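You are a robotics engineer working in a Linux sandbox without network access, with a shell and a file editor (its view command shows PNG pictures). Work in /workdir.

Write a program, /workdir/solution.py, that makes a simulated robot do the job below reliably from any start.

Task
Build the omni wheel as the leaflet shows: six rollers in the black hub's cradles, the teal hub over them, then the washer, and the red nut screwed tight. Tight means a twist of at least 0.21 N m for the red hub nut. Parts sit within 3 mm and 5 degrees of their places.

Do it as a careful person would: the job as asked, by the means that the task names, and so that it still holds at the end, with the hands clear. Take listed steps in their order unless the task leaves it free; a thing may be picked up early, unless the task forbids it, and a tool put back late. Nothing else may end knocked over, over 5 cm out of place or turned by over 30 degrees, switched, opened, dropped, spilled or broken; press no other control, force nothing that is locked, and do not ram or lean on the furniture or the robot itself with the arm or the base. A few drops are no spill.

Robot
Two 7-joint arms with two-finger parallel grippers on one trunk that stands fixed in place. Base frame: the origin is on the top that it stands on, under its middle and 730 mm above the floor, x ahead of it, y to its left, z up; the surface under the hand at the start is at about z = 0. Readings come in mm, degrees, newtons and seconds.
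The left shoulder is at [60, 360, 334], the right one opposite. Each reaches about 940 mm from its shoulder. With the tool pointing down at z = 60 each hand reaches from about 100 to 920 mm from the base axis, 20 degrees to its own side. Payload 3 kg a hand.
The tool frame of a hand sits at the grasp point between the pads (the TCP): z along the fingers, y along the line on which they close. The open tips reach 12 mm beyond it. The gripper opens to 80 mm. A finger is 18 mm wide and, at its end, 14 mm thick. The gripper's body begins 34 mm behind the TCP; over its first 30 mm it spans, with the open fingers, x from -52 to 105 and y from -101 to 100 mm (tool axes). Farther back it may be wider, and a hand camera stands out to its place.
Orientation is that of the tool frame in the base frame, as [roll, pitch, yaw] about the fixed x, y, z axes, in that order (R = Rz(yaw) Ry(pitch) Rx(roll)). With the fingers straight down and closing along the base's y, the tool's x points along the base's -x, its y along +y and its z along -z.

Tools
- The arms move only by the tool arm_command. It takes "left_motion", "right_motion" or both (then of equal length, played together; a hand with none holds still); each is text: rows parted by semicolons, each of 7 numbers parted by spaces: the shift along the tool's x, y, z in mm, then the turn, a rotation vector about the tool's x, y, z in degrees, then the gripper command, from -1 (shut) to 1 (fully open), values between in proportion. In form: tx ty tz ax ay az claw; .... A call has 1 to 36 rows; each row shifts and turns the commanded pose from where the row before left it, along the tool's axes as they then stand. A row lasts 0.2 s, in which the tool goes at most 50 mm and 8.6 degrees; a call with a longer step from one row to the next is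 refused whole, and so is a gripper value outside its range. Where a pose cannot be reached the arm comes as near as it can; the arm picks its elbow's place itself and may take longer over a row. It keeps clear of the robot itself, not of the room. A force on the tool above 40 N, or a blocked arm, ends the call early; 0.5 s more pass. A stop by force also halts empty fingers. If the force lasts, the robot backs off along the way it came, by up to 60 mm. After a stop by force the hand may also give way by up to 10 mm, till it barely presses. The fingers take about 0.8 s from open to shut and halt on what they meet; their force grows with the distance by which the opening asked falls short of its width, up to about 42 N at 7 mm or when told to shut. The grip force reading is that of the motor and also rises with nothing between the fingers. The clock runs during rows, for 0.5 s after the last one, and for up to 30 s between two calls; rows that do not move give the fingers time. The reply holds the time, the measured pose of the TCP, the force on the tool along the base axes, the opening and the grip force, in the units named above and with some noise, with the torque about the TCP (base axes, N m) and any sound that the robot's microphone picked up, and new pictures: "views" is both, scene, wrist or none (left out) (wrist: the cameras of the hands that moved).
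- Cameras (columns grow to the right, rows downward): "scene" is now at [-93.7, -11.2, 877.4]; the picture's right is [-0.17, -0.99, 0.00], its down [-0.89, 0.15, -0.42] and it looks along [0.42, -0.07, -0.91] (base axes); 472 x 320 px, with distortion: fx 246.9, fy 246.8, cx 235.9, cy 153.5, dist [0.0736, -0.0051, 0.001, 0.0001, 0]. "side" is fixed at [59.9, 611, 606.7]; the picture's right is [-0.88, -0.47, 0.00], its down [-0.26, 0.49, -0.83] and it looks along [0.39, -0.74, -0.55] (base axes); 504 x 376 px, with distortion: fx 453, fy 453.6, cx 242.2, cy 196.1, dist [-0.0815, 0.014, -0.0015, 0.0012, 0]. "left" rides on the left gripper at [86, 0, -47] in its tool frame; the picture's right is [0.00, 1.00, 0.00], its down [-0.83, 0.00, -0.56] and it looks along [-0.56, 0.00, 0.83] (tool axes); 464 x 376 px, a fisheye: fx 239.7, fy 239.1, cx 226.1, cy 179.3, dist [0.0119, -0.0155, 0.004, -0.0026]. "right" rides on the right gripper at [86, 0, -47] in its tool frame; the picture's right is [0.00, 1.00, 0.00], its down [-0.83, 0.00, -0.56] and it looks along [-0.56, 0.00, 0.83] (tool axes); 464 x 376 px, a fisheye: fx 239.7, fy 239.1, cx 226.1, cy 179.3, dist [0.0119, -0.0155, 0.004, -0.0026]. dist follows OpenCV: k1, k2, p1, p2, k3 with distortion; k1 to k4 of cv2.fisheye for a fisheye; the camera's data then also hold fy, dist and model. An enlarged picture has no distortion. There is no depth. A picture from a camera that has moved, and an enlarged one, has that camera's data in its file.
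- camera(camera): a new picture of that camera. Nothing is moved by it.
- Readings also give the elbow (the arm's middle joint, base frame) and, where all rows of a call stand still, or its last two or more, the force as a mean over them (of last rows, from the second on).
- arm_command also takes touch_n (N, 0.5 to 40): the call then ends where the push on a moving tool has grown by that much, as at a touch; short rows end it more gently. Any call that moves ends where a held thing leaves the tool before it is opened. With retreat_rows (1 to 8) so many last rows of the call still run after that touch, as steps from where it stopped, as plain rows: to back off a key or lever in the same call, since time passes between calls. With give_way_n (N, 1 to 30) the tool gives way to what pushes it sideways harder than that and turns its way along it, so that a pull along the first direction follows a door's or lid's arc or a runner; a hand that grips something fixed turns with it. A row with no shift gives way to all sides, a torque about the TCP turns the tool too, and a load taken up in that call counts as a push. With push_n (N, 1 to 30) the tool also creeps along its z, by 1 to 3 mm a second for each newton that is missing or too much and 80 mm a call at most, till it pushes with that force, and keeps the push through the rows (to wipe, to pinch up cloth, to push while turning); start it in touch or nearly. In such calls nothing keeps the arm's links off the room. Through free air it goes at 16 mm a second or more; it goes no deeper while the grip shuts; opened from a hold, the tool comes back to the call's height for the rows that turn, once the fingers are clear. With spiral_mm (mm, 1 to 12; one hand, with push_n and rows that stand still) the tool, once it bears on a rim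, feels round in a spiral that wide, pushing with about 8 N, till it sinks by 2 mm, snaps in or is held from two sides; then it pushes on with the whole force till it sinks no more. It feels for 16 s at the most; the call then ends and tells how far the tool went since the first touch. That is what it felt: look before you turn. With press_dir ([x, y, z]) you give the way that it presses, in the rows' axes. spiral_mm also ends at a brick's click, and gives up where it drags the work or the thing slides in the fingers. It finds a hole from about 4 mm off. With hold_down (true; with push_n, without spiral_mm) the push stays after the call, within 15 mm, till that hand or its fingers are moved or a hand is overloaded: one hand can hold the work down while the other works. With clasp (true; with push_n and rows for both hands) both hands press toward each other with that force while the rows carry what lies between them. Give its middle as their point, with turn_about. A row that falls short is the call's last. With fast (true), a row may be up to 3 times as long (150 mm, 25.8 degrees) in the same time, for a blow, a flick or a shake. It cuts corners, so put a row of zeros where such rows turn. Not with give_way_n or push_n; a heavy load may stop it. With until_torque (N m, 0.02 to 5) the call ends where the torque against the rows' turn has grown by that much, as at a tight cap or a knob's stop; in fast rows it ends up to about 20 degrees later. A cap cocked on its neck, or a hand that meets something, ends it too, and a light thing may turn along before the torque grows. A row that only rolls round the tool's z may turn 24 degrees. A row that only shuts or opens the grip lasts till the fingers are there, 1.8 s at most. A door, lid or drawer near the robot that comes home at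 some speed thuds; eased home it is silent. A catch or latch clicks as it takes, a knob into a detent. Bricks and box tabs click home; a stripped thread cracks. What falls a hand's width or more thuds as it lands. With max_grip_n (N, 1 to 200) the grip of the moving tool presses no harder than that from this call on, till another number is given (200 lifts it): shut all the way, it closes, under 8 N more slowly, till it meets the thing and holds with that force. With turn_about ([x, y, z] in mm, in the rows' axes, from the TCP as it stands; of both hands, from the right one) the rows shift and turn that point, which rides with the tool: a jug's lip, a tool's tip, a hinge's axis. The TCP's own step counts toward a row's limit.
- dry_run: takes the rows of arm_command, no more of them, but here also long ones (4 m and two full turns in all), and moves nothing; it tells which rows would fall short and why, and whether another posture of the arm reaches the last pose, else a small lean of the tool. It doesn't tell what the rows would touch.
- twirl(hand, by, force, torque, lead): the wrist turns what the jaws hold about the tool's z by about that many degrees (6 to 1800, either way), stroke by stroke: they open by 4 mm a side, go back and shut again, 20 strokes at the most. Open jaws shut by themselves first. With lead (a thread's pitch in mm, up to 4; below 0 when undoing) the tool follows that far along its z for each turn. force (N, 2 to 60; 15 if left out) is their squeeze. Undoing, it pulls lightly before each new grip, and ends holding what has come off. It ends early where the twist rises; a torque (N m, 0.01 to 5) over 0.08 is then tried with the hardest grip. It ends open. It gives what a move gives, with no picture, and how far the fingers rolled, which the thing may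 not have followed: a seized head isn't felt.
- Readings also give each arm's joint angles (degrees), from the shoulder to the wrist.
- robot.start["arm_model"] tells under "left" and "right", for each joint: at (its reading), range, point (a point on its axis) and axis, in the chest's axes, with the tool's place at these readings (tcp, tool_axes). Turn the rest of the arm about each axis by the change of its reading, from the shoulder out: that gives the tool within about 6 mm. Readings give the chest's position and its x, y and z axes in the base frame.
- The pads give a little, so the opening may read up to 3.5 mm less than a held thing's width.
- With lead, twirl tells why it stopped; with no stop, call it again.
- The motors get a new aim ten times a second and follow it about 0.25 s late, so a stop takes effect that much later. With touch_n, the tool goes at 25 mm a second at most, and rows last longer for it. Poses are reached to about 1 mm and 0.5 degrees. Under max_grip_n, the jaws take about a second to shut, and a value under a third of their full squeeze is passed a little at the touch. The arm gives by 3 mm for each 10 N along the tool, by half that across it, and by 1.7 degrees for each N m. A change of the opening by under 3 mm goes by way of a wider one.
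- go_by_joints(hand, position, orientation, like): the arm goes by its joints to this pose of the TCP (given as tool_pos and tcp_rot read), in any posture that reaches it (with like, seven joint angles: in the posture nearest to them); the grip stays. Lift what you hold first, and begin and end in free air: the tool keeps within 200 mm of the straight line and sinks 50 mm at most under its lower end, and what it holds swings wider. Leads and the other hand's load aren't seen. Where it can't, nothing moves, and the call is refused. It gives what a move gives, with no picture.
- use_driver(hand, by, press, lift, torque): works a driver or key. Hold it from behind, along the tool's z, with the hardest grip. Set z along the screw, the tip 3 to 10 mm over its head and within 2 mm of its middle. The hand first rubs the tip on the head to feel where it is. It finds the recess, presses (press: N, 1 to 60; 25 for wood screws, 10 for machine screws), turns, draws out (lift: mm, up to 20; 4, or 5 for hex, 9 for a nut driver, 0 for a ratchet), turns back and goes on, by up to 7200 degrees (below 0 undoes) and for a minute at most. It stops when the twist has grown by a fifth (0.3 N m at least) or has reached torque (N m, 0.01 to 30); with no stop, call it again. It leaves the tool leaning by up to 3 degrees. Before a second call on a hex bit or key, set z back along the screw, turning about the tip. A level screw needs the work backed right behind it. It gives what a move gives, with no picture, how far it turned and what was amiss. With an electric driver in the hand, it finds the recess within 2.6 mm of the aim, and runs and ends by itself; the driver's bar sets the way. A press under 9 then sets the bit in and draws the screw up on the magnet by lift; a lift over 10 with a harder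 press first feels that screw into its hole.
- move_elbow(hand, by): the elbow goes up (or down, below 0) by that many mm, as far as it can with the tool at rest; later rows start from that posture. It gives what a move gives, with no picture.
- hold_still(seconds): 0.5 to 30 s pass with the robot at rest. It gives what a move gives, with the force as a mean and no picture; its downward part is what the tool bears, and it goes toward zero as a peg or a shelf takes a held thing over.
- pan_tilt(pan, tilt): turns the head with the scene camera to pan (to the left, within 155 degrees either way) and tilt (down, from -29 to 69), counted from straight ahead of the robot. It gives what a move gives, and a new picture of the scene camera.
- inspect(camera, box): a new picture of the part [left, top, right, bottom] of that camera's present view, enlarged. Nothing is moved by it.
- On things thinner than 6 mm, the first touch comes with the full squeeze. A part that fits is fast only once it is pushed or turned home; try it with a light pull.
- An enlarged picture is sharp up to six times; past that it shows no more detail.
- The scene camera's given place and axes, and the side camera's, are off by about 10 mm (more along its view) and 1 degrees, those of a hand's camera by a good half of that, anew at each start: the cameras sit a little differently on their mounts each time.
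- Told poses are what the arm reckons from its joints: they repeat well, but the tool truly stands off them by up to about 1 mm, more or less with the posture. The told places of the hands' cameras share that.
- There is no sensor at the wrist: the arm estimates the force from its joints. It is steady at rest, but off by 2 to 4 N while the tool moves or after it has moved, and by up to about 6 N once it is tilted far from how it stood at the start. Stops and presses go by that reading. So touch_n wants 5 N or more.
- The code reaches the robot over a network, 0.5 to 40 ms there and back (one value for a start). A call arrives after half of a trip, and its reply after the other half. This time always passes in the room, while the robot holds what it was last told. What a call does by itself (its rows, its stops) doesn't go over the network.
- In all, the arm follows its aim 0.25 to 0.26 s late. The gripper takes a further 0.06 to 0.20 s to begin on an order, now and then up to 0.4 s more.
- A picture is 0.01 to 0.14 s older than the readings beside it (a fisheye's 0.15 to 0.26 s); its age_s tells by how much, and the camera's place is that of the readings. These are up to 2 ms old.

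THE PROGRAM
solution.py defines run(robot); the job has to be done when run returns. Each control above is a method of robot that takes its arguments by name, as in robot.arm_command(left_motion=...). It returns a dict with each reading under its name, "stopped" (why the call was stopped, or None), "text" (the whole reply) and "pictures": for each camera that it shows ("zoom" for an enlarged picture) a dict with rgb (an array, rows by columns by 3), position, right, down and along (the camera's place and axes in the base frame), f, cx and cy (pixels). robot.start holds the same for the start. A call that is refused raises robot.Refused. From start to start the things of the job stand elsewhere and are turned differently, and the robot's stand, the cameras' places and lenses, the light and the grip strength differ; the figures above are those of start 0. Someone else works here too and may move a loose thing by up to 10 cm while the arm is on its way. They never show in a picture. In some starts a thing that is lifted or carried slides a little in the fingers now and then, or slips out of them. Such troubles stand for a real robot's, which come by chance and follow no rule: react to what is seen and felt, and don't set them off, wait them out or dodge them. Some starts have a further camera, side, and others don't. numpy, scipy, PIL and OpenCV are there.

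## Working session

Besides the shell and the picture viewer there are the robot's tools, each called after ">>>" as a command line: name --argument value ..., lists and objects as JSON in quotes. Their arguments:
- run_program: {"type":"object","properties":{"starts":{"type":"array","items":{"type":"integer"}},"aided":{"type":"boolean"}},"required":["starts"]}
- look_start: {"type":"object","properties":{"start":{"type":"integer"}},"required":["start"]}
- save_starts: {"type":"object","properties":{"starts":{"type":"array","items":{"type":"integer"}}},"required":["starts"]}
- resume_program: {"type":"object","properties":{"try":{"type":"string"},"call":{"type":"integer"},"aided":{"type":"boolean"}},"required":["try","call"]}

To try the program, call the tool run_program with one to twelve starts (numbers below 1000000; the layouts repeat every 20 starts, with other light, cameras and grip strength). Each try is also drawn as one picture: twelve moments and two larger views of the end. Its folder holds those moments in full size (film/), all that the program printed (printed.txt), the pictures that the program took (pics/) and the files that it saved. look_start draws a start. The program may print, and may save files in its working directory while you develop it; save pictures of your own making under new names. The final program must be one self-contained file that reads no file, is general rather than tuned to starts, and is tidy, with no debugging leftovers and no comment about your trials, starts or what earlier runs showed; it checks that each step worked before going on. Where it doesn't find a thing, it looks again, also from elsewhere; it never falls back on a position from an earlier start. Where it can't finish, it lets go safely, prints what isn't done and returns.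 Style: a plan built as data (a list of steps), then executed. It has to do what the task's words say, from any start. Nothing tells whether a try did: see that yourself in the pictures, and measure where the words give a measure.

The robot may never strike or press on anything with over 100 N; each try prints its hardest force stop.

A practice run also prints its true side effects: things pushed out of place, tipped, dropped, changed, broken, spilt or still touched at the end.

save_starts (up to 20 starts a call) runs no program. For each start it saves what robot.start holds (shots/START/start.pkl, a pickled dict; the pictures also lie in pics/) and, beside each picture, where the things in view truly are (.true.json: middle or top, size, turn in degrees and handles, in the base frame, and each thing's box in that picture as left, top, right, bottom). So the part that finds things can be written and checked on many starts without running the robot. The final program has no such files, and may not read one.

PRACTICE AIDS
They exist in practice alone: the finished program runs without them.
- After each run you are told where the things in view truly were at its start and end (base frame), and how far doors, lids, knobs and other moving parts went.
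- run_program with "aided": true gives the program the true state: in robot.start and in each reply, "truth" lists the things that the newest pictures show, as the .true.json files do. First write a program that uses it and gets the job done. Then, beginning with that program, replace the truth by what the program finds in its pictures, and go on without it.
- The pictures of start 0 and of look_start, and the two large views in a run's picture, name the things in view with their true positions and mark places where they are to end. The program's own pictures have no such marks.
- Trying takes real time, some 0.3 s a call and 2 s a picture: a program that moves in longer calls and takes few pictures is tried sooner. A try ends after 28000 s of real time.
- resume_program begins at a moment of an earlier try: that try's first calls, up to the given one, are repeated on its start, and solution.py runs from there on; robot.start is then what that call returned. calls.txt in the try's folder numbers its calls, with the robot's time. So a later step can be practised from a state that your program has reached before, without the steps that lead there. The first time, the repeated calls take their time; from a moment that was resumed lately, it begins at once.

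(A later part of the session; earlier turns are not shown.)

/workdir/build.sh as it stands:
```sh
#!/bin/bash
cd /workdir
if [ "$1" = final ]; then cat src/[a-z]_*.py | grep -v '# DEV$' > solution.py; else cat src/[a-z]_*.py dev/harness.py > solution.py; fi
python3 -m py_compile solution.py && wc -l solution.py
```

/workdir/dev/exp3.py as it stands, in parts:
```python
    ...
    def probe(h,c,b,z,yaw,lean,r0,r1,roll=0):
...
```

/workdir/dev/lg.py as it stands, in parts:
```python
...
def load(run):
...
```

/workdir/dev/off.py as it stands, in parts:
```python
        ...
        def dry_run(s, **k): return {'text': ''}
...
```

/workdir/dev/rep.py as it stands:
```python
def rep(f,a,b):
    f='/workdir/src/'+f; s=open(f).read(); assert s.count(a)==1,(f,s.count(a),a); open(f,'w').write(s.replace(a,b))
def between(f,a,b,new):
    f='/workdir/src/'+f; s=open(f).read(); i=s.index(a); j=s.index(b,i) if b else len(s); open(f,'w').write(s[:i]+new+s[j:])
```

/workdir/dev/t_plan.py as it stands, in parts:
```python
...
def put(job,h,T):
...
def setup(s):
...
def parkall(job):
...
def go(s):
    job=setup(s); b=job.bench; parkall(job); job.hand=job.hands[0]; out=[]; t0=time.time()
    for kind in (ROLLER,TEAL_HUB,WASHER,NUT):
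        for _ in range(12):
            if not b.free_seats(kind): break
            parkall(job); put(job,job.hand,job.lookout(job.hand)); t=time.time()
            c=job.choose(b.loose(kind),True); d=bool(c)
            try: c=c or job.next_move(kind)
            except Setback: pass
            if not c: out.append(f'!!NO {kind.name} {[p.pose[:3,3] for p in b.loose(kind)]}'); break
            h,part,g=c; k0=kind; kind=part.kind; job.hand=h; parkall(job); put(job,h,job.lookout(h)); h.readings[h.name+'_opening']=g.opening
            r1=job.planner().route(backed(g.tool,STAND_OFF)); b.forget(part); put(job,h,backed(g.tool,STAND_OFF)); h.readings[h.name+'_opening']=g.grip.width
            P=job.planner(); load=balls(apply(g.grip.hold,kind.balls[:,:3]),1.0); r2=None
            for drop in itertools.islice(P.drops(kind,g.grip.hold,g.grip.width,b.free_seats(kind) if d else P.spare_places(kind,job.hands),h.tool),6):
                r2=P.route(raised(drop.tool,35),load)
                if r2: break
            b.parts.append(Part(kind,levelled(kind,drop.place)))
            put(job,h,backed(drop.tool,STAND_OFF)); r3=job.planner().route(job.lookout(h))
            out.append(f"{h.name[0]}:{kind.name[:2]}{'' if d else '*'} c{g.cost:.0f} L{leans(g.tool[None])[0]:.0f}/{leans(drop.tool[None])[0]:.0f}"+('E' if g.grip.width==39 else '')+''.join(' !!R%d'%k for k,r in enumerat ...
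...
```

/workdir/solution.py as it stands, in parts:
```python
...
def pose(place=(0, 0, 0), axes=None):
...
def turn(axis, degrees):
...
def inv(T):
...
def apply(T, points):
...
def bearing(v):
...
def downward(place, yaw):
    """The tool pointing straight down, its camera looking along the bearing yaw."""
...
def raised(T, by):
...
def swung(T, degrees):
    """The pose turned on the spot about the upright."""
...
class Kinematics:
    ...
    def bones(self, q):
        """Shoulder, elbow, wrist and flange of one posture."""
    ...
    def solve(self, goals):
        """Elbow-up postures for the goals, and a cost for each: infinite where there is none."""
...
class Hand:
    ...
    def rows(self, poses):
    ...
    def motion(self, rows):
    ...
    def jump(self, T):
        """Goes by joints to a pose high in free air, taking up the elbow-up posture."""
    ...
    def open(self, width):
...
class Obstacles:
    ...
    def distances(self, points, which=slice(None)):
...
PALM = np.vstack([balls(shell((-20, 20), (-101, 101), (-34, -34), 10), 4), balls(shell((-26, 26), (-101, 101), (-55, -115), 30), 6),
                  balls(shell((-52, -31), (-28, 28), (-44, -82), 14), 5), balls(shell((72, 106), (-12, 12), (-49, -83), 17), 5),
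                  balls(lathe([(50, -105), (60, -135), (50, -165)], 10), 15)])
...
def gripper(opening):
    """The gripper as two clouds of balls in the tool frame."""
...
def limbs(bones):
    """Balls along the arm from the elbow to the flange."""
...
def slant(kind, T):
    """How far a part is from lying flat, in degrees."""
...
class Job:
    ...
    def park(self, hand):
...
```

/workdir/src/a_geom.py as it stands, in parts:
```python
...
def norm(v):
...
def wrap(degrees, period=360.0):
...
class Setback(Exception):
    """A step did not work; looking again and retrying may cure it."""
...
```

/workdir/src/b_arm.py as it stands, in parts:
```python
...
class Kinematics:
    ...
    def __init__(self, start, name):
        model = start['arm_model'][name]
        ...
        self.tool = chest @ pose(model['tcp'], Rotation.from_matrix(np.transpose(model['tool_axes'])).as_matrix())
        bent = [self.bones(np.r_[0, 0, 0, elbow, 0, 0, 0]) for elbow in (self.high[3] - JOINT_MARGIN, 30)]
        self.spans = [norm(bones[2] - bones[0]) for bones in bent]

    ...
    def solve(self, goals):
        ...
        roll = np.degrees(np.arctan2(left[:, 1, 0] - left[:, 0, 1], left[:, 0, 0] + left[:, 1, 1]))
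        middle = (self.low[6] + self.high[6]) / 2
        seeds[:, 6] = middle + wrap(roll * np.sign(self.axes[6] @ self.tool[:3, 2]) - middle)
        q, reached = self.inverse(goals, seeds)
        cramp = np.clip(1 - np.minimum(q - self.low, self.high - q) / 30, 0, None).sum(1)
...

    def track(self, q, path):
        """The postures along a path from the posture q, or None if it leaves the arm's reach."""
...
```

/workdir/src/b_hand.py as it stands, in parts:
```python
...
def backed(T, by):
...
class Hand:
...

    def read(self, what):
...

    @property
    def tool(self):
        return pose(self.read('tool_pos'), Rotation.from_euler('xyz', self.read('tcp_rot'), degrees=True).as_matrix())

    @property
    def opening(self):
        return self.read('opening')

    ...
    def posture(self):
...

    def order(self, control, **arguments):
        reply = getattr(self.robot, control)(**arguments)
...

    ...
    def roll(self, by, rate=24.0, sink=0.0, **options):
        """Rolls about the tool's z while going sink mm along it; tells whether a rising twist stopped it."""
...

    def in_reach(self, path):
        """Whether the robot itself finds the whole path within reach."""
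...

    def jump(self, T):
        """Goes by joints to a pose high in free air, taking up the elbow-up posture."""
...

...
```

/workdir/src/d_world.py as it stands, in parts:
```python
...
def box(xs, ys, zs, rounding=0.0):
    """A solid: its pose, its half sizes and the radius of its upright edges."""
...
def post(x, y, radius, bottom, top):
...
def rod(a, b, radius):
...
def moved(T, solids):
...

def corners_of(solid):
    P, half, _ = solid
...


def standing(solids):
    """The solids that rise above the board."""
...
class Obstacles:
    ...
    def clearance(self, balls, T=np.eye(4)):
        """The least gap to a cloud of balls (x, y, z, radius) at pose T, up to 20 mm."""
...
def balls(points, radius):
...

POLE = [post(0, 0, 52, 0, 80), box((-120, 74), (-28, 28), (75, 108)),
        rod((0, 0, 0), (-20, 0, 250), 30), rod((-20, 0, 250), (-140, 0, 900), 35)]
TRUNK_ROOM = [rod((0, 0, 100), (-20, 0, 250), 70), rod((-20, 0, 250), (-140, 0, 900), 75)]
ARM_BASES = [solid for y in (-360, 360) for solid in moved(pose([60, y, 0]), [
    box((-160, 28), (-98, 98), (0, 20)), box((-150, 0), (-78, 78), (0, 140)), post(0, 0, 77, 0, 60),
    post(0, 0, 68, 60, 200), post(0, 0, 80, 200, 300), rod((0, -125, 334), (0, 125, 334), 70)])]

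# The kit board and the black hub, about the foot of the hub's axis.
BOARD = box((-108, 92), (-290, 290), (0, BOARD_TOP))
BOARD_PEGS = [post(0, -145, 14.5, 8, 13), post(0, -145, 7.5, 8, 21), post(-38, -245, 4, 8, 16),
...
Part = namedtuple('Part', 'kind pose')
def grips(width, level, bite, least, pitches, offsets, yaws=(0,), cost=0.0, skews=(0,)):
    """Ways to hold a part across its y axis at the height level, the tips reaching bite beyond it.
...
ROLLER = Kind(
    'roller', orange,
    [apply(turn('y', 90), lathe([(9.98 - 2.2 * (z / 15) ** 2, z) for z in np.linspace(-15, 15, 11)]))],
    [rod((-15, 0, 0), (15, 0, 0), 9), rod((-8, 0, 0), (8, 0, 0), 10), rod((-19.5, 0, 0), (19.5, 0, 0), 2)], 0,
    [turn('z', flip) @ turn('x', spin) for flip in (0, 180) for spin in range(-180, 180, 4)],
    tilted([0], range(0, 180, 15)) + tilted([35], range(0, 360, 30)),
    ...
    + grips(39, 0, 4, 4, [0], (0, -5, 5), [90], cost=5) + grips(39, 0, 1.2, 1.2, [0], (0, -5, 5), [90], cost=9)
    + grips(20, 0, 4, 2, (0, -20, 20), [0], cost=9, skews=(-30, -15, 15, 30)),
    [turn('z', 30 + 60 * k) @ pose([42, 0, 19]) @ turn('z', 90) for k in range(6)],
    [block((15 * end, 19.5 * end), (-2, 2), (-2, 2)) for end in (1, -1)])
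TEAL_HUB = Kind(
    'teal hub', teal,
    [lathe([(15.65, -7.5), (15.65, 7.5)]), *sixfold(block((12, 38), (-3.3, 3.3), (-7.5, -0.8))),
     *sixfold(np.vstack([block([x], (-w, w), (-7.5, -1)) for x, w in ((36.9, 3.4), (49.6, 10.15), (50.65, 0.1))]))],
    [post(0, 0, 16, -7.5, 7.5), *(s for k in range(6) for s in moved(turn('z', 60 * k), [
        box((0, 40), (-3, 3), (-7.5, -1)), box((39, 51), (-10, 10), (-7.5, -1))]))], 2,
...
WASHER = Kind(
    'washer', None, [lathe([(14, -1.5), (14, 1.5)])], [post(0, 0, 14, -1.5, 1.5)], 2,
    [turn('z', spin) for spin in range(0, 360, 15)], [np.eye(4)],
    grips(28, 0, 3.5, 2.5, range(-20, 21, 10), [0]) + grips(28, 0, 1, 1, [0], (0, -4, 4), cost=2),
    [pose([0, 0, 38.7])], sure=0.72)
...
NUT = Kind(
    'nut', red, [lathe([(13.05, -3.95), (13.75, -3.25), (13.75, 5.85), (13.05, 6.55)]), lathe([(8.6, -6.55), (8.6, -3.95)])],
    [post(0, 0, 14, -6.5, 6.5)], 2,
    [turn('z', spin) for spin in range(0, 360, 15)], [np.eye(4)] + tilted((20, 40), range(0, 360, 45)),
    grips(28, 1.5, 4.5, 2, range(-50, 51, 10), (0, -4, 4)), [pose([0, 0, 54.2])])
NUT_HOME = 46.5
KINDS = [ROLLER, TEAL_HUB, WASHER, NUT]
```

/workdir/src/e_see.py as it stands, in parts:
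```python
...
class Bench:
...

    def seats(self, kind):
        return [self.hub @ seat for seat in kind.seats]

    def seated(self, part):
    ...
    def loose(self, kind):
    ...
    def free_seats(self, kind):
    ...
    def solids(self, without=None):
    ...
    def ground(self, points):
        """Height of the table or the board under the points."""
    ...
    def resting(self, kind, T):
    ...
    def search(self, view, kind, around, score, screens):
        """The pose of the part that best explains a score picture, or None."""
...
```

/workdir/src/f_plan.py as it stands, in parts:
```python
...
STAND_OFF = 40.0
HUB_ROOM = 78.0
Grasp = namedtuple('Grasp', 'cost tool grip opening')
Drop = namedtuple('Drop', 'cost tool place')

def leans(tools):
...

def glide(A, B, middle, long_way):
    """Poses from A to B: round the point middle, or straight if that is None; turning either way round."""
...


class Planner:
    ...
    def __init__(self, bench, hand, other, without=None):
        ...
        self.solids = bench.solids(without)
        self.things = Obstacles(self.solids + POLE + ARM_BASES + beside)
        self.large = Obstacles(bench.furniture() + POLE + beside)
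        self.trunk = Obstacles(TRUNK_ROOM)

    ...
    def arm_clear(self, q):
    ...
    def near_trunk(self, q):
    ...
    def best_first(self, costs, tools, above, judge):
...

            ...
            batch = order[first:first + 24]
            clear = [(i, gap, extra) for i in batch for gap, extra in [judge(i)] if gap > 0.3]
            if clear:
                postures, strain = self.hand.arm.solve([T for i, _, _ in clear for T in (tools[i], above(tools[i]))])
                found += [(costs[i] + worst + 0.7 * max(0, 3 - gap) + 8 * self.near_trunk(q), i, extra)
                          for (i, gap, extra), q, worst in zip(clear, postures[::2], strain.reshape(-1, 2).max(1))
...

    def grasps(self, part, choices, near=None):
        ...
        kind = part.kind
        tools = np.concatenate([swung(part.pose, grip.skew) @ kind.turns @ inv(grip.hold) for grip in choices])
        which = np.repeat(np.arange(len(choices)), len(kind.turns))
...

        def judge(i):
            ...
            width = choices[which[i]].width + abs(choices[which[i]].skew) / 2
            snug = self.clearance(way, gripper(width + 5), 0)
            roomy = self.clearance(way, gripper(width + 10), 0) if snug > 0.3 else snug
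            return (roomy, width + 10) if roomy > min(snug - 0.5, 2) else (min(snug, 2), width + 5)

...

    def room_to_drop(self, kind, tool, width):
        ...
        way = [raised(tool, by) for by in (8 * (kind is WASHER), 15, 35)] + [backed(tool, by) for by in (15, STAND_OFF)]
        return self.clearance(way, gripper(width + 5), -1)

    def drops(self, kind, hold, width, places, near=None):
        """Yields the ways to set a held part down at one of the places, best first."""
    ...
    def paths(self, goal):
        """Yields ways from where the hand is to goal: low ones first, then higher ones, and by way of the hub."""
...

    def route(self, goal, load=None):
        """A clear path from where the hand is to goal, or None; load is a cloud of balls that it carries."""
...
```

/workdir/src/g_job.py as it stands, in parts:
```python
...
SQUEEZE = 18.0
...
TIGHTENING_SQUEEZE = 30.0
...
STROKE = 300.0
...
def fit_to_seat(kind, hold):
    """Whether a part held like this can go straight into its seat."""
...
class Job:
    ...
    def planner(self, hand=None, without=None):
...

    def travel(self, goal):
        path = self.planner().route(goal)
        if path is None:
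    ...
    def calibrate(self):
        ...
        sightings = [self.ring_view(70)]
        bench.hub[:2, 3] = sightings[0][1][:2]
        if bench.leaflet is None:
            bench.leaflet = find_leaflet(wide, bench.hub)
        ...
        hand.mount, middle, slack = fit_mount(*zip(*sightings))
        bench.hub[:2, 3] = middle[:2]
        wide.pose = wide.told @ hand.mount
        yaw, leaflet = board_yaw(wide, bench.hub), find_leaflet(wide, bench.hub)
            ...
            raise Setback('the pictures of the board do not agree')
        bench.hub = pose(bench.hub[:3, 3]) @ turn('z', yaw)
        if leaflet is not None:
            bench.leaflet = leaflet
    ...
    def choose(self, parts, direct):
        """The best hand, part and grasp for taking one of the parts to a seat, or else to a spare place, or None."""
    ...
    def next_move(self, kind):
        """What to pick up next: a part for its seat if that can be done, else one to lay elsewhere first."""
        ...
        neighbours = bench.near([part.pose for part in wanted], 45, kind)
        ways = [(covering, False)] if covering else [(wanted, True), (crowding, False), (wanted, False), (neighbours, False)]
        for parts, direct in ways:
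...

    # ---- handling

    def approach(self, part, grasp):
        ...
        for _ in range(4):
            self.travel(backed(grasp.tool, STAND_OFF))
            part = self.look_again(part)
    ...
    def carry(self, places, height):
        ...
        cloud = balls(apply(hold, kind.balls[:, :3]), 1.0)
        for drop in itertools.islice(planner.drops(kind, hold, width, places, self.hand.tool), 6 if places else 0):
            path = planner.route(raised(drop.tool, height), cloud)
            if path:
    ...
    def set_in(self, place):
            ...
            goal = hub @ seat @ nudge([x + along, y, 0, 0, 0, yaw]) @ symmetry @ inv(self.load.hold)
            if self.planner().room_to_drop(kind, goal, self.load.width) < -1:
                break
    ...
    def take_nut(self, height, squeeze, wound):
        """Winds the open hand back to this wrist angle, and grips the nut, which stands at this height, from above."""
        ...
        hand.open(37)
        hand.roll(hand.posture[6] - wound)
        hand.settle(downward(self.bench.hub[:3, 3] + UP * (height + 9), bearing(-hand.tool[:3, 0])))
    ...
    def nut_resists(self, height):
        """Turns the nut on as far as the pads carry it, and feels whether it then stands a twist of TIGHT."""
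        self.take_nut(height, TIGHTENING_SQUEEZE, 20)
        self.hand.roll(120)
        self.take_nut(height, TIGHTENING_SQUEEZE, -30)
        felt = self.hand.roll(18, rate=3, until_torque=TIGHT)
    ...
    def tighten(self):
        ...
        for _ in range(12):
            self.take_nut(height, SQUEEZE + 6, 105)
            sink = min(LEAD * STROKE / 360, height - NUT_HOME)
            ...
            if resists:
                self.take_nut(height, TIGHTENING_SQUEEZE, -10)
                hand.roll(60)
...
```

```bash
cd /workdir; cat > /tmp/e2.py <<'E'
import sys; sys.path.insert(0,'dev')
from rep import *
rep('d_world.py',"def corners_of(solid):",'''def swollen(solids, by):
    return [(P, half + by, rounding + by) for P, half, rounding in solids]


def corners_of(solid):''')
rep('d_world.py',"TRUNK_ROOM = [rod((0, 0, 100), (-20, 0, 250), 70), rod((-20, 0, 250), (-140, 0, 900), 75)]\n","")
rep('d_world.py',"\n# The kit board and the black hub","ROBOT_BODY = swollen(POLE + ARM_BASES, 24)\n\n# The kit board and the black hub")
rep('f_plan.py',"self.solids + POLE + ARM_BASES + beside","self.solids + ROBOT_BODY + beside")
rep('f_plan.py',"Obstacles(TRUNK_ROOM)","Obstacles(swollen(POLE[2:], 40))")
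rep('f_plan.py',"""        tools = np.concatenate([swung(part.pose, grip.skew) @""","""        flat = pose(part.pose[:3, 3]) @ turn('z', bearing(part.pose[:3, 0])) if slant(kind, part.pose) < 7 else part.pose
        tools = np.concatenate([swung(flat, grip.skew) @""")
E
python3 /tmp/e2.py && ./build.sh && cat > dev/t_mc.py <<'E'
import sys; sys.path.insert(0,'/workdir/dev')
from t_plan import *
import solution as S
# where things lie in the layouts, in the hub frame
if sys.argv[1]=='dist':
    for s in range(20):
        job=setup(s); b=job.bench
        P={k:[apply(inv(b.hub),p.pose[:3,3])[:2].round().astype(int).tolist() for p in b.parts if p.kind is k] for k in (ROLLER,TEAL_HUB,NUT)}
        R=np.array(P[ROLLER]); print(s,b.hub[:2,3],'leaf',(b.leaflet[:2,3]-b.hub[:2,3]).round(),'R x',R[:,0].min(),R[:,0].max(),'y',R[:,1].min(),R[:,1].max(),P[TEAL_HUB],P[NUT])
E
python3 dev/t_mc.py dist; for s in 9 15 18; do python3 dev/t_plan.py $s; done
```

```text
1945 solution.py
0 [328. -70.] leaf [162.   1.] R x -94 124 y -95 255 [[-90, -145]] [[98, -28]]
1 [328. -20.] leaf [177.  -3.] R x -131 126 y -157 308 [[-68, -249]] [[55, -347]]
2 [328. 130.] leaf [176.  -4.] R x -79 124 y -160 305 [[-137, -15]] [[91, -234]]
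3 [278. -70.] leaf [187. -16.] R x -131 125 y -76 208 [[-64, -147]] [[-140, -41]]
4 [328.  30.] leaf [168.  44.] R x -100 118 y -57 320 [[-124, -213]] [[117, -150]]
5 [328.  30.] leaf [166.   6.] R x -131 103 y -20 342 [[-56, -163]] [[123, -194]]
6 [328.  80.] leaf [177.  50.] R x -105 123 y -121 276 [[-136, -180]] [[125, -30]]
7 [328.  30.] leaf [163.   1.] R x -106 155 y 36 309 [[-77, -135]] [[88, -212]]
8 [328.  30.] leaf [180.  43.] R x -103 115 y 64 316 [[59, -151]] [[-83, -200]]
9 [228.  80.] leaf [173. -33.] R x -105 103 y -1 315 [[64, -136]] [[-48, -280]]
10 [328. -20.] leaf [189.  69.] R x -132 117 y -24 313 [[-17, -126]] [[-71, -225]]
11 [328. -70.] leaf [189. -32.] R x -127 123 y 23 249 [[72, -150]] [[-83, -50]]
12 [278.  80.] leaf [170. -29.] R x -137 122 y -99 270 [[-71, -226]] [[125, -228]]
13 [228. -70.] leaf [140. -15.] R x -96 132 y -97 254 [[-121, 12]] [[-124, -104]]
14 [328.  80.] leaf [195.  26.] R x -125 140 y -53 249 [[-48, -123]] [[-87, 2]]
15 [328. -70.] leaf [170.  57.] R x -125 139 y -27 318 [[-70, -188]] [[88, -80]]
16 [328. -70.] leaf [177.  16.] R x -105 118 y 28 303 [[8, -120]] [[-97, -65]]
17 [328.  80.] leaf [177. -22.] R x -99 127 y 42 309 [[-59, -156]] [[118, 0]]
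18 [328.  30.] leaf [160. -10.] R x -121 157 y -35 271 [[-84, -327]] [[-118, 16]]
19 [328.  80.] leaf [163. -18.] R x -128 141 y -114 240 [[-90, -216]] [[83, -142]]
9 66s r:ro c2 L4/8 !!R0 | r:ro c2 L10/13 | r:ro c4 L12/8 | r:ro c6 L11/13 | r:ro c11 L4/8K | r:ro* c9 L30/30 | r:ro* c5 L20/20 | r:ro* c5 L20/20 | r:ro* c5 L20/20 | r:ro* c5 L20/20 | r:ro* c5 L20/20 | r:ro* c5 L20/20 | r:te c1 L0/0 | l:wa c2 L10/10 | l:nu c2 L10/10
15 12s l:ro c0 L0/8 | r:ro c2 L8/8 | r:ro c3 L12/8 | r:ro c3 L8/8 | r:ro c13 L8/8K | l:ro c17 L20/21K | l:te c0 L0/0 | l:wa c0 L0/0 | l:nu c0 L0/0
18 29s l:ro c3 L11/13 | l:ro c0 L0/8 | l:ro c3 L11/13 | r:ro c4 L12/8 | r:ro* c5 L0/0E | r:ro c1 L0/8 | r:ro* c11 L0/0E | r:ro c1 L0/8 | l:te c0 L0/0 | l:wa c0 L0/0 | l:nu c4 L8/10
```

```bash
cd /workdir; cat > dev/probe.py <<'E'

def _run(robot):
    job = Job(robot); rng = np.random.default_rng(1); out = []
    h = job.hands[1]; job.park(job.hands[0]); job.hand = h
    h.jump(downward([300, 0, 300], 0) @ turn('y', 10)); h.open(30)
    body = Obstacles(POLE + ARM_BASES)
    while len(out) < 700:
        zone = len(out) % 4
        p = [rng.uniform(60, 230), rng.uniform(-200, 200), rng.uniform(15, 70)] if zone < 2 else [rng.uniform(80, 260), rng.uniform(180, 480) * (1 if zone == 2 else -1), rng.uniform(15, 70)]
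        a = rng.uniform(0, 360); T = pose(p) @ turn('z', a) @ turn('y', rng.uniform(0, 42)) @ turn('z', -a) @ downward([0, 0, 0], rng.uniform(0, 360))
        if apply(T, PALM[:, :3])[:, 2].min() < 15: continue
        q, c = h.arm.solve([T])
        if not np.isfinite(c[0]): continue
        L = limbs(h.arm.bones(q[0])); d = [(body.distances(C[:, :3]) - C[:, 3]).min(1) for C in (np.c_[apply(T, PALM[:, :3]), PALM[:, 3]], np.c_[apply(T, gripper(30)[0][:, :3]), gripper(30)[0][:, 3]], L)]
        if not 2 < min(d[0].min(), d[1].min(), d[2].min() - 12) < 45: continue
        t = robot._r.dry_run(**h.motion(h.rows([raised(T, 120), T])))['text']
        out.append((T, q[0], d, t))
    pickle.dump(out, open('probe.pkl', 'wb'))
E
cat src/[a-z]_*.py dev/harness.py dev/probe.py > solution.py
```

```text
(no output)
```

>>> run_program --starts '[1009]' --aided true

```text
start 1009: the program ran to its end; ended at 149 s after 705 calls; force stops 0; side effects: none; picture: runs/038_start1009/film.png
truly, at the start (base frame, mm): orange roller middle [134.0, 79.0, 18.0], turned -128.0 degrees; orange roller middle [123.0, 253.0, 18.0], turned -45.0 degrees; orange roller middle [195.0, 204.0, 18.0], turned -139.0 degrees; orange roller middle [307.0, 395.0, 10.0], turned -166.0 degrees; orange roller middle [131.0, 180.0, 18.0], turned -31.0 degrees; orange roller middle [331.0, 316.0, 10.0], turned -102.0 degrees; teal upper hub middle [292.0, -56.0, 18.0], turned 104.0 degrees; steel hub washer middle [268.0, -165.0, 19.0], turned -90.0 degrees; red hub nut middle [180.0, -200.0, 15.0], turned -158.0 degrees; leaflet middle [497.0, 49.0, 133.0], turned -89.0 degrees; orange club t-shirt middle [486.0, -350.0, 39.0], its own corners (two of the hem, then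 the upper outer ends) [[567.0, -355.0, 6.0], [491.0, -373.0, 5.0], [470.0, -252.0, 5.0], [547.0, -423.0, 7.0]], the middle of its top edge [394.0, -297.0, 6.0], 17% lying open; gray shirt tote middle [495.0, -340.0, 43.0], turned 90.0 degrees
truly, at the end (base frame, mm): orange roller middle [134.0, 79.0, 18.0], turned -128.0 degrees; orange roller middle [123.0, 253.0, 18.0], turned -45.0 degrees; orange roller middle [195.0, 204.0, 18.0], turned -139.0 degrees; orange roller middle [307.0, 395.0, 10.0], turned -166.0 degrees; orange roller middle [131.0, 180.0, 18.0], turned -31.0 degrees; orange roller middle [331.0, 316.0, 10.0], turned -102.0 degrees; teal upper hub middle [292.0, -56.0, 18.0], turned 104.0 degrees; steel hub washer middle [268.0, -165.0, 19.0], turned -90.0 degrees; red hub nut middle [180.0, -200.0, 15.0], turned -158.0 degrees; leaflet middle [497.0, 49.0, 133.0], turned -89.0 degrees; black lower hub middle [228.0, 80.0, 31.0], turned -90.0 degrees; omni wheel kit board middle [220.0, 80.0, 12.0], turned -90.0 degrees
```

```bash
cd /workdir; ./build.sh; python3 - <<'E'
import pickle,numpy as np,re
from collections import Counter
D=pickle.load(open('runs/038_start1009/probe.pkl','rb'))
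def cls(t):
    if 'fall short' not in t: return 'ok'
    if 'another posture' in t: return 'alt'
    return 'no'
print(Counter(cls(d[3]) for d in D))
print(Counter(re.sub(r'row \d+: ','',re.search(r'\(([^;]*)',d[3]).group(1)) for d in D if cls(d[3])=='no'))
names=['post','box','rod0','rod1']+[s+n for s in 'RL' for n in ('plate','rear','c1','c2','c3','sh')]
# per solid and cloud: for samples where it is the only near one
for ci,cn in enumerate(('palm','fing','limb')):
    for si,sn in enumerate(names):
        rows=[]
        for T,q,d,t in D:
            M=np.array(d); M[2]-=12; v=d[ci][si]
            if M[ci,si]<=M.min()+1e-9: rows.append((v,cls(t)))
        if len(rows)>3:
            rows.sort(); print(cn,sn,len(rows),' '.join('%d%s'%(v,{'ok':'+','alt':'a','no':'X'}[c]) for v,c in rows[::max(1,len(rows)//45)]))
E
```

```text
1945 solution.py
Counter({'ok': 377, 'alt': 211, 'no': 112})
Counter({"the arm would meet the robot's body": 71, 'the arm would meet the other arm': 25, 'joint 2, 4 at its end (1 is at the shoulder)': 15, 'joint 7 at its end (1 is at the shoulder)': 1})
palm post 6 7+ 8a 11+ 11+ 30+ 40+
palm box 139 2+ 2+ 4+ 5+ 5+ 6+ 7+ 7+ 9+ 9+ 10+ 11+ 12+ 12+ 13+ 14+ 14+ 16+ 16+ 17+ 18a 19+ 20+ 21X 22+ 23a 24+ 25+ 25+ 26+ 28+ 28+ 29+ 30+ 32a 32+ 33+ 34+ 34+ 35+ 37+ 38+ 40+ 41a 41a 42+ 44+
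palm Rc1 20 3X 7X 10X 10X 10X 11X 11X 12X 14X 16X 17X 17X 20X 21a 24X 24a 24a 34a 35a 39a
palm Rc2 9 8X 9X 21a 27a 31a 34a 34a 38a 43a
palm Lplate 5 22a 31a 32a 38+ 42+
palm Lrear 14 3X 6X 7X 10X 10X 14a 17a 19X 22a 25a 28a 28+ 31a 37+
palm Lc1 38 3X 5X 6X 8X 8X 8X 8X 10X 13X 15X 15X 15X 15X 16X 17X 18X 19a 21X 21+ 21X 23X 24X 25+ 25a 26+ 31a 31+ 34+ 34a 36a 36+ 37+ 38a 38+ 40a 41+ 42+ 44+
palm Lc2 82 2X 3X 3X 3X 4X 4X 5X 5X 5X 7X 7X 8a 9X 9X 9X 9X 10X 10X 10X 11X 11X 12X 12X 13X 13X 13a 13X 14X 14X 15X 16X 16X 16X 16X 17X 17X 17X 18X 18X 19X 19X 19X 19X 19X 19X 20X 20X 23+ 24X 25+ 25X 25a 26+ 26a 27+ 28a 28+ 28+ 29+ 29X 29a 30a 31+ 31a 31+ 31+ 31+ 33a 34a 36a 36+ 37a 37a 37+ 37+ 38a 38+ 40+ 40+ 41+ 41a 44+
palm Lc3 13 3X 13X 14+ 14X 16X 24+ 31+ 32+ 32a 35+ 39a 41a 42+
limb box 31 14a 15+ 18a 19+ 20+ 20+ 21+ 21+ 21a 22a 26+ 28a 28+ 28a 29+ 33a 33+ 34a 36+ 40+ 43+ 45a 47+ 49a 51a 52a 53a 53a 54a 55a 56a
limb rod1 50 15+ 15a 15+ 15a 16X 17X 18a 18+ 18a 18X 19+ 19+ 20a 20a 21a 22+ 22a 22+ 23a 24a 24+ 25a 25+ 26+ 26a 27+ 27+ 27a 28a 30+ 30+ 31a 34+ 34a 35+ 36a 37+ 38a 39X 42+ 44+ 46+ 48+ 48a 49a 50a 53+ 53a 55+ 56+
limb Rsh 223 14a 14+ 15+ 15+ 15+ 16+ 17a 18+ 20a 20a 21+ 22a 22+ 23+ 24a 25+ 26a 26a 26+ 27a 27a 29+ 29+ 30+ 31+ 32a 32+ 33a 34a 34+ 35a 36+ 37+ 37+ 38+ 38+ 39+ 40+ 41a 41+ 42+ 43+ 43+ 44+ 45+ 46+ 47+ 47+ 48+ 48+ 51+ 51+ 52+ 54a 55a 56+
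limb Lsh 55 14+ 14+ 15X 17X 17X 18X 18X 19a 19X 20a 20X 21a 23+ 23+ 23a 23a 24+ 29+ 29X 29a 31a 31+ 32+ 32+ 32+ 33X 34+ 34X 35+ 37+ 37a 38+ 38+ 38a 40+ 40+ 40+ 41+ 41+ 42+ 42a 44+ 46+ 46+ 48+ 48a 48+ 49+ 50a 50+ 53+ 53+ 53+ 53+ 56a
```

```bash
cd /workdir; cat > /tmp/e3.py <<'E'
import sys; sys.path.insert(0,'dev')
from rep import *
rep('d_world.py',"ROBOT_BODY = swollen(POLE + ARM_BASES, 24)\n","")
between('d_world.py',"ARM_BASES = [","\n# The kit board and the black","""ARM_BASES = {side: swollen(moved(pose([60, 360 * side, 0]), [
    box((-160, 28), (-98, 98), (0, 20)), box((-150, 0), (-78, 78), (0, 140)), post(0, 0, 77, 0, 60),
    post(0, 0, 68, 60, 200), post(0, 0, 80, 200, 300), rod((0, -125, 334), (0, 125, 334), 70)]), 25) for side in (1, -1)}
""")
rep('d_world.py',"POLE = [post(0, 0, 52","# The robot itself; the arms keep 25 mm away from their bases.\nPOLE = [post(0, 0, 52")
rep('f_plan.py',"self.solids + ROBOT_BODY + beside","self.solids + POLE + ARM_BASES[1] + ARM_BASES[-1] + beside")
rep('f_plan.py',"Obstacles(swollen(POLE[2:], 40))","Obstacles(swollen(POLE[2:], 36) + ARM_BASES[-hand.side])")
rep('f_plan.py',"8 * self.near_trunk(q)","6 * self.near_trunk(q)")
between('f_plan.py',"    def route(self,",None,'''    def route(self, goal, load=None, beyond=()):
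        """A clear path from where the hand is to goal, or None.

        load is a cloud of balls that the hand carries; beyond are poses that it must be able to go on to."""
        hand = self.hand
        clouds = gripper(hand.opening) + ([] if load is None else [load])
        at_ends = self.clearance([hand.tool, goal], clouds) - 0.5
        for gap in sorted({min(4.0, at_ends), min(0.0, at_ends)}, reverse=True):
            for path in self.paths(goal):
                if self.clearance(path, clouds, gap) >= gap:
                    postures = hand.arm.track(hand.posture, path)
                    if postures and all(self.arm_clear(q) for q in postures[::3]):
                        verdict = hand.dry_run(path, beyond)
                        if 'fall short' not in verdict:
                            return path
                        if 'no clear posture' in verdict:
                            return None
        return None
''')
between('b_hand.py',"    def in_reach(self","    def jump(",'''    def dry_run(self, path, beyond):
        """What the robot itself says about following the path and going on beyond it."""
        corners = [path[i] for i in np.unique(np.linspace(0, len(path) - 1, 30).round().astype(int))]
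        return self.robot.dry_run(**self.motion(self.rows([*corners, *beyond])))['text']

''')
rep('b_hand.py',"""    def order(self,""",'''    @property
    def wrist(self):
        """How far the wrist has rolled about the tool's z from the middle of its range."""
        return self.arm.sense * (self.posture[6] - self.arm.middle)

    def order(self,''')
rep('b_arm.py',"        bent = [","        self.middle, self.sense = (self.low[6] + self.high[6]) / 2, np.sign(self.axes[6] @ self.tool[:3, 2])\n        bent = [")
rep('b_arm.py',"""        middle = (self.low[6] + self.high[6]) / 2
        seeds[:, 6] = middle + wrap(roll * np.sign(self.axes[6] @ self.tool[:3, 2]) - middle)
""","""        seeds[:, 6] = self.middle + wrap(roll * self.sense - self.middle)
""")
rep('g_job.py',"hand.roll(hand.posture[6] - wound)","hand.roll(wound - hand.wrist)")
rep('g_job.py',"self.take_nut(height, TIGHTENING_SQUEEZE, 20)","self.take_nut(height, TIGHTENING_SQUEEZE, -65)")
rep('g_job.py',"self.take_nut(height, TIGHTENING_SQUEEZE, -30)","self.take_nut(height, TIGHTENING_SQUEEZE, -15)")
rep('g_job.py',"self.take_nut(height, SQUEEZE + 6, 105)","self.take_nut(height, SQUEEZE + 6, -STROKE / 2)")
rep('g_job.py',"self.take_nut(height, TIGHTENING_SQUEEZE, -10)","self.take_nut(height, TIGHTENING_SQUEEZE, -30)")
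rep('g_job.py',"""    def travel(self, goal):
        path = self.planner().route(goal)""","""    def travel(self, goal, *beyond):
        path = self.planner().route(goal, beyond=beyond)""")
rep('g_job.py',"self.travel(backed(grasp.tool, STAND_OFF))","self.travel(backed(grasp.tool, STAND_OFF), grasp.tool)")
rep('g_job.py',"planner.route(raised(drop.tool, height), cloud)","planner.route(raised(drop.tool, height), cloud, [drop.tool])")
rep('g_job.py',"in itertools.islice(planner.drops(kind, hold, width, places, self.hand.tool), 6 if places else 0)","in itertools.islice(planner.drops(kind, hold, width, places, self.hand.tool), 16 if places else 0)")
# the hub's parts go along with the board
rep('e_see.py',"    def seats(self, kind):",'''    def place_hub(self, hub):
        """Takes a new pose for the board and its hub; the parts in their seats go along."""
        self.parts = [Part(part.kind, hub @ inv(self.hub) @ part.pose) if self.seated(part) else part for part in self.parts]
        self.hub = hub

    def shift_hub(self, middle):
        self.place_hub(pose([*middle[:2], 0], self.hub[:3, :3]))

    def seats(self, kind):''')
rep('g_job.py',"        bench.hub[:2, 3] = sightings[0][1][:2]\n","        bench.shift_hub(sightings[0][1])\n")
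rep('g_job.py',"""        bench.hub[:2, 3] = middle[:2]
        wide.pose""","""        bench.shift_hub(middle)
        wide.pose""")
rep('g_job.py',"        bench.hub = pose(bench.hub[:3, 3]) @ turn('z', yaw)\n","        bench.place_hub(pose(bench.hub[:3, 3]) @ turn('z', yaw))\n")
rep('g_job.py',"""        bench.hub[:2, 3] = middle[:2]
        nest""","""        bench.shift_hub(middle)
        nest""")
E
python3 /tmp/e3.py && grep -n "bench.hub\[.*\] =" src/*.py; ./build.sh && cat >> dev/t_mc.py <<'E'
else:
    kind={'r':ROLLER,'t':TEAL_HUB,'n':NUT,'w':WASHER}[sys.argv[1]]; rng=np.random.default_rng(int(sys.argv[2])); res=[]; t0=time.time()
    lim={'r':(-140,160,-160,345),'t':(-140,100,-330,15),'n':(-140,130,-350,20),'w':(-160,160,-350,200)}[sys.argv[1]]
    jobs=[setup(s) for s in range(20)]; keep=[list(j.bench.parts) for j in jobs]
    while time.time()-t0<float(sys.argv[3]):
        s=rng.integers(20); job=jobs[s]; b=job.bench; parkall(job); job.hand=job.hands[0]
        b.parts=[p for p in keep[s] if p.kind is not kind and KINDS.index(p.kind)>KINDS.index(kind)]
        b.parts+=[Part(k,T) for k in KINDS[:KINDS.index(kind)] for T in b.seats(k)]
        T=b.hub@pose([rng.uniform(*lim[:2]),rng.uniform(*lim[2:]),0])@turn('z',rng.uniform(0,360))
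        # drop to rest: lowest centre over tilts
        c=[b.resting(kind,T@turn('z',0)@turn('y',a)) for a in ((-37,-4,4,37) if kind is ROLLER else (0,))]
        T=min(c,key=lambda X:X[2,3])
        if kind is ROLLER:
            g=b.ground(T[:3,3][None])[0]
            if T[2,3]-g>11.5 and slant(kind,T)<10: continue
        elif abs(b.ground(T[:3,3][None])[0]+b.resting(kind,pose([2000,0,0]))[2,3]-T[2,3])>0.5 and kind is not TEAL_HUB: continue
        body=balls(apply(T,np.vstack([kind.points,*kind.pins])),0)
        if Obstacles(standing(b.solids())+POLE+swollen(ARM_BASES[1]+ARM_BASES[-1],-25)).clearance(body)<0 or norm((T-b.hub)[:2,3])<50+kind.radius: continue
        part=Part(kind,T); b.parts.append(part)
        ch=job.choose([part],True); d='direct'
        if not ch: ch=job.choose([part],False); d='aside'
        if not ch: d='NONE'
        res.append((s,d,ch and ch[2].cost,T))
        if d=='NONE': print(s,'hub',b.hub[:2,3],'rel',apply(inv(b.hub),T[:3,3]).round(),'abs',T[:2,3].round(),'yaw',round(bearing(T[:3,0])),'leaf',(b.leaflet[:2,3]-b.hub[:2,3]).round(),flush=True)
    print(kind.name,Counter(r[1] for r in res)); pickle.dump(res,open(f'/tmp/mc_{sys.argv[1]}{sys.argv[2]}.pkl','wb'))
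E
(python3 dev/t_mc.py r 1 330 > /tmp/p1.txt 2>&1 & (python3 dev/t_plan.py 9 13; python3 dev/t_mc.py t 1 120;python3 dev/t_mc.py n 1 120) > /tmp/p2.txt 2>&1; wait; cat /tmp/p1.txt /tmp/p2.txt | cut -c1-230)
```

```text
1964 solution.py
17 hub [328.  80.] rel [-121.  257.   10.] abs [207. 337.] yaw 59 leaf [177. -22.]
12 hub [278.  80.] rel [-124.  258.   10.] abs [154. 338.] yaw -67 leaf [170. -29.]
1 hub [328. -20.] rel [-28. 187.  18.] abs [300. 167.] yaw -144 leaf [177.  -3.]
9 hub [228.  80.] rel [-128.  177.   10.] abs [100. 257.] yaw -123 leaf [173. -33.]
9 hub [228.  80.] rel [-125.  157.   10.] abs [103. 237.] yaw 112 leaf [173. -33.]
7 hub [328.  30.] rel [ 133. -143.   10.] abs [ 461. -113.] yaw 47 leaf [163.   1.]
9 hub [228.  80.] rel [-73. 263.  18.] abs [155. 343.] yaw -108 leaf [173. -33.]
roller Counter({'direct': 381, 'aside': 26, 'NONE': 7})
9 30s r:ro c2 L10/13 | r:ro c2 L10/13 | r:ro c4 L12/8 | r:ro c6 L11/13 | r:ro c11 L4/8K | !!NO roller [array([123., 253.,  18.])] | r:te c1 L0/0 | l:wa c2 L10/10 | l:nu c2 L10/10
13 23s l:ro c0 L0/8 | r:ro c1 L0/8 | r:ro c2 L4/8 | r:ro c2 L0/8 | r:ro c15 L20/21K | l:ro* c9 L16/4E | l:ro c1 L0/8 | l:te c6 L22/30 | l:wa c0 L0/0 | l:nu c8 L30/30
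9 hub [228.  80.] rel [-132.  -51.   15.] abs [96. 29.] yaw -77 leaf [173. -33.]
9 hub [228.  80.] rel [-129.  -60.   16.] abs [99. 20.] yaw 104 leaf [173. -33.]
teal hub Counter({'direct': 528, 'NONE': 2})
13 hub [228. -70.] rel [ -62. -314.    7.] abs [ 166. -384.] yaw -93 leaf [140. -15.]
9 hub [228.  80.] rel [-131.  -51.    7.] abs [97. 29.] yaw -77 leaf [173. -33.]
13 hub [228. -70.] rel [ -25. -305.    7.] abs [ 203. -375.] yaw -12 leaf [140. -15.]
18 hub [328.  30.] rel [ 120. -252.    7.] abs [ 448. -222.] yaw -103 leaf [160. -10.]
14 hub [328.  80.] rel [ 117. -266.    7.] abs [ 445. -186.] yaw 59 leaf [195.  26.]
7 hub [328.  30.] rel [  68. -310.    7.] abs [ 396. -280.] yaw -19 leaf [163.   1.]
13 hub [228. -70.] rel [ 109. -256.    7.] abs [ 337. -326.] yaw 82 leaf [140. -15.]
13 hub [228. -70.] rel [ -65. -265.   15.] abs [ 163. -335.] yaw -91 leaf [140. -15.]
16 hub [328. -70.] rel [ 119. -265.    7.] abs [ 447. -335.] yaw -156 leaf [177.  16.]
13 hub [228. -70.] rel [  23. -310.    7.] abs [ 251. -380.] yaw 58 leaf [140. -15.]
9 hub [228.  80.] rel [ 113. -274.    7.] abs [ 341. -194.] yaw 49 leaf [173. -33.]
1 hub [328. -20.] rel [ 115. -262.    7.] abs [ 443. -282.] yaw 174 leaf [177.  -3.]
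2 hub [328. 130.] rel [ 120. -259.    7.] abs [ 448. -129.] yaw 49 leaf [176.  -4.]
nut Counter({'direct': 362, 'NONE': 13})
```

```bash
cd /workdir; cat > /tmp/e4.py <<'E'
import sys; sys.path.insert(0,'dev')
from rep import *
rep('d_world.py',"""    + grips(20, 0, 4, 2, (0, -20, 20), [0], cost=9, skews=(-30, -15, 15, 30)),
""","""    + grips(20, 0, 4, 2, (0, -20, 20), [0], cost=9, skews=(-30, -15, 15, 30))
    + grips(20, 0, 1.3, 1.3, (-44, -37, -28, 28, 37, 44), (0, -9, 9), cost=8)
    + grips(20, 0, 1.3, 1.3, (0, -20, 20, -38, 38), [0], cost=12, skews=(-35, -18, 18, 35)),
""")
rep('d_world.py',"""    grips(28, 1.5, 4.5, 2, range(-50, 51, 10), (0, -4, 4)), [pose""","""    grips(28, 1.5, 4.5, 2, range(-50, 51, 10), (0, -4, 4)) + grips(28, 2.2, 0, 0, range(-45, 46, 9), (0, -5, 5), cost=7),
    [pose""")
rep('f_plan.py',"if gap > 0.3]","if gap > -BRUSH]")
rep('f_plan.py',"0.7 * max(0, 3 - gap) + 6","crowding_cost(gap) + 6")
rep('f_plan.py',"def glide(",'''def crowding_cost(gap):
    """What a narrow gap counts against a move; to brush against something is the last resort."""
    return 0.7 * max(0, 3 - gap) + (gap < 0.3) * (20 - 4 * gap)


def glide(''')
rep('f_plan.py',"HUB_ROOM = 78.0\n","HUB_ROOM = 78.0\nBRUSH = 2.5\n")
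rep('f_plan.py',"snug = self.clearance(way, gripper(width + 5), 0)","snug = self.clearance(way, gripper(width + 5), -BRUSH)")
rep('f_plan.py',"return (roomy, width + 10) if roomy > min(snug - 0.5, 2) else","return (roomy, width + 10) if snug > 0.3 and roomy > min(snug - 0.5, 2) else")
rep('f_plan.py',"gripper(width + 5), -1)","gripper(width + 5), -BRUSH)")
rep('g_job.py',"self.load.width) < -1:","self.load.width) < -BRUSH:")
between('g_job.py',"        ways = [(covering, False)]","    # ---- handling",'''        ways = [(0, wanted, True), (12, crowding, False), (13, wanted, False), (20, neighbours, False)]
        best = (np.inf, None)
        for detour, parts, direct in [(0, covering, False)] if covering else ways:
            choice = self.choose(parts, direct) if detour < best[0] else None
            if choice and detour + choice[2].cost < best[0]:
                best = (detour + choice[2].cost, choice)
        if best[1] is None:
            raise Setback(f'neither hand can get at the {kind.name}')
        return best[1]

''')
E
python3 /tmp/e4.py; ./build.sh; python3 - <<'E'
s=open('dev/t_mc.py').read()
s=s.replace("""        ch=job.choose([part],True); d='direct'
        if not ch: ch=job.choose([part],False); d='aside'
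        if not ch: d='NONE'
""","""        ch=job.choose([part],True); d='direct'
        if not ch or ch[2].cost>20: ch=job.choose([part],False); d='aside'
        if not ch: d='NONE'
        elif ch[2].cost>20: d='brush'
""").replace("if d=='NONE': print(s,","if d in('NONE','brush'): print(d,ch and round(ch[2].cost),s,")
open('dev/t_mc.py','w').write(s)
s=open('dev/t_plan.py').read()
s=s.replace("""            c=job.choose(b.loose(kind),True); d=bool(c)
            try: c=c or job.next_move(kind)
            except Setback: pass
""","""            c=None
            try: c=job.next_move(kind); d=c[1].kind is kind and fit_to_seat(kind,c[2].grip.hold) and next(job.planner(c[0],c[1]).drops(kind,c[2].grip.hold,20 if kind is ROLLER else c[2].grip.width,b.free_seats(kind)),None) is not None
            except Setback: pass
""")
open('dev/t_plan.py','w').write(s)
E
(python3 dev/t_mc.py r 1 400 > /tmp/p1.txt 2>&1 & (python3 dev/t_plan.py 9 13 15 18; python3 dev/t_mc.py n 1 200) > /tmp/p2.txt 2>&1; wait; cat /tmp/p1.txt /tmp/p2.txt | cut -c1-230)
```

```text
1976 solution.py
brush 37 17 hub [328.  80.] rel [-121.  257.   10.] abs [207. 337.] yaw 59 leaf [177. -22.]
NONE None 12 hub [278.  80.] rel [-124.  258.   10.] abs [154. 338.] yaw -67 leaf [170. -29.]
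NONE None 9 hub [228.  80.] rel [-128.  177.   10.] abs [100. 257.] yaw -123 leaf [173. -33.]
NONE None 9 hub [228.  80.] rel [-125.  157.   10.] abs [103. 237.] yaw 112 leaf [173. -33.]
roller Counter({'direct': 351, 'aside': 18, 'NONE': 3, 'brush': 1})
9 63s r:ro c2 L10/13 | r:ro c2 L10/13 | r:ro c4 L12/8 | r:ro c6 L11/13 | r:ro c11 L4/8K | r:ro* c19 L28/28 | r:ro c2 L0/0 !!R1 | r:te c1 L0/0 | l:wa c2 L10/10 | l:nu c2 L10/10
13 44s l:ro c0 L0/8 | r:ro c1 L0/8 | r:ro c2 L4/8 | r:ro c2 L0/8 | r:ro c15 L20/21K | l:ro* c9 L16/4E | l:ro c1 L0/8 | l:te c6 L22/30 | l:wa c0 L0/0 | l:nu c8 L30/30
15 37s l:ro c0 L0/8 | r:ro c2 L8/8 | r:ro c3 L12/8 | r:ro c3 L8/8 | r:ro c13 L8/8K | l:ro c17 L12/8K | l:te c0 L0/0 | l:wa c0 L0/0 | l:nu c0 L0/0
18 45s l:ro c3 L11/13 | l:ro c0 L0/8 | l:ro c3 L11/13 | r:ro c4 L12/8 | r:ro c15 L4/8K | r:ro* c5 L0/0E | r:ro c1 L0/8 | l:te c0 L0/0 | l:wa c0 L0/0 | l:nu c4 L8/10
NONE None 13 hub [228. -70.] rel [ -62. -314.    7.] abs [ 166. -384.] yaw -93 leaf [140. -15.]
brush 41 13 hub [228. -70.] rel [ -25. -305.    7.] abs [ 203. -375.] yaw -12 leaf [140. -15.]
NONE None 13 hub [228. -70.] rel [ -65. -265.   15.] abs [ 163. -335.] yaw -91 leaf [140. -15.]
brush 40 9 hub [228.  80.] rel [-108. -329.    7.] abs [ 120. -249.] yaw -178 leaf [173. -33.]
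NONE None 3 hub [278. -70.] rel [-112. -305.    7.] abs [ 166. -375.] yaw 43 leaf [187. -16.]
nut Counter({'direct': 480, 'NONE': 3, 'brush': 2})
```

```bash
cd /workdir; cat >> dev/harness.py <<'E'
import builtins as _b
_LINES = []
def print(*a, **k):
    import io
    f = io.StringIO(); _b.print(*a, file=f); _LINES.append(f.getvalue())
_run2 = run
def run(robot):
    try:
        _run2(robot)
    finally:
        open('debug.txt', 'w').write(''.join(_LINES))
        msgs = Counter(l.split(': ', 1)[-1].strip()[:70] for l in _LINES if l[0] not in ' [' and not l.startswith(('plan', 'left m', 'right m')))
        _b.print('lowered', sum('lowered' in l for l in _LINES), 'picks', sum('gripped' in l for l in _LINES), 'cpu', round(_time.process_time()), dict(msgs))
E
./build.sh; cat > /tmp/r.py <<'E'
import sys; sys.path.insert(0,'/workdir/dev')
from t_plan import *
job=setup(9); b=job.bench; parkall(job); h=job.hand=job.hands[1]
b.parts=[p for p in b.parts if p.kind is not ROLLER]
seats=b.seats(ROLLER); g=[g for g in ROLLER.grips if g.cost==0][0]
for k in range(6):
    keep=list(b.parts); b.parts=keep+[Part(ROLLER,s) for j,s in enumerate(seats) if j!=k]
    for hh in job.hands:
        job.hand=hh; parkall(job); put(job,hh,downward([230,0,80],0)); hh.readings[hh.name+'_opening']=18.5
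        P=job.planner(hh); D=list(itertools.islice(P.drops(ROLLER,g.hold,20,[seats[k]]),3))
        print(k,seats[k][:2,3],hh.name,[(round(d.cost,1),leans(d.tool[None]).round(),bool(P.route(raised(d.tool,26),balls(apply(g.hold,ROLLER.balls[:,:3]),1.0)))) for d in D])
    b.parts=keep
E
python3 /tmp/r.py
```

```text
1989 solution.py
```

```bash
cd /workdir; python3 - <<'E'
s=open('dev/harness.py').read()
s=s.replace("def print(*a, **k):","def _print(*a, **k):").replace("def run(robot):\n    try:\n        _run2","def run(robot):\n    globals()['print'] = _print\n    try:\n        _run2")
open('dev/harness.py','w').write(s)
E
./build.sh; python3 /tmp/r.py
```

```text
1990 solution.py
0 [264.37 101.  ] left [(np.float64(2.9), array([8.]), True), (np.float64(3.9), array([4.]), True), (np.float64(4.1), array([12.]), True)]
0 [264.37 101.  ] right [(np.float64(0.9), array([8.]), True), (np.float64(2.0), array([4.]), True), (np.float64(2.1), array([12.]), True)]
1 [228. 122.] left []
1 [228. 122.] right [(np.float64(0.8), array([8.]), True), (np.float64(0.8), array([8.]), True), (np.float64(1.9), array([4.]), True)]
2 [191.63 101.  ] left []
2 [191.63 101.  ] right [(np.float64(1.1), array([8.]), True), (np.float64(1.1), array([8.]), True), (np.float64(2.1), array([4.]), True)]
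3 [191.63  59.  ] left [(np.float64(3.9), array([4.]), True), (np.float64(3.9), array([4.]), True), (np.float64(26.7), array([8.]), True)]
3 [191.63  59.  ] right [(np.float64(2.5), array([4.]), True), (np.float64(10.7), array([4.]), True), (np.float64(25.5), array([8.]), True)]
4 [228.  38.] left [(np.float64(1.8), array([8.]), True), (np.float64(1.8), array([8.]), True), (np.float64(2.8), array([12.]), True)]
4 [228.  38.] right [(np.float64(1.7), array([8.]), True), (np.float64(1.7), array([8.]), True), (np.float64(2.5), array([4.]), True)]
5 [264.37  59.  ] left [(np.float64(1.8), array([8.]), True), (np.float64(2.8), array([12.]), True), (np.float64(3.0), array([4.]), True)]
5 [264.37  59.  ] right [(np.float64(1.2), array([8.]), True), (np.float64(2.0), array([8.]), True), (np.float64(2.1), array([4.]), True)]
```

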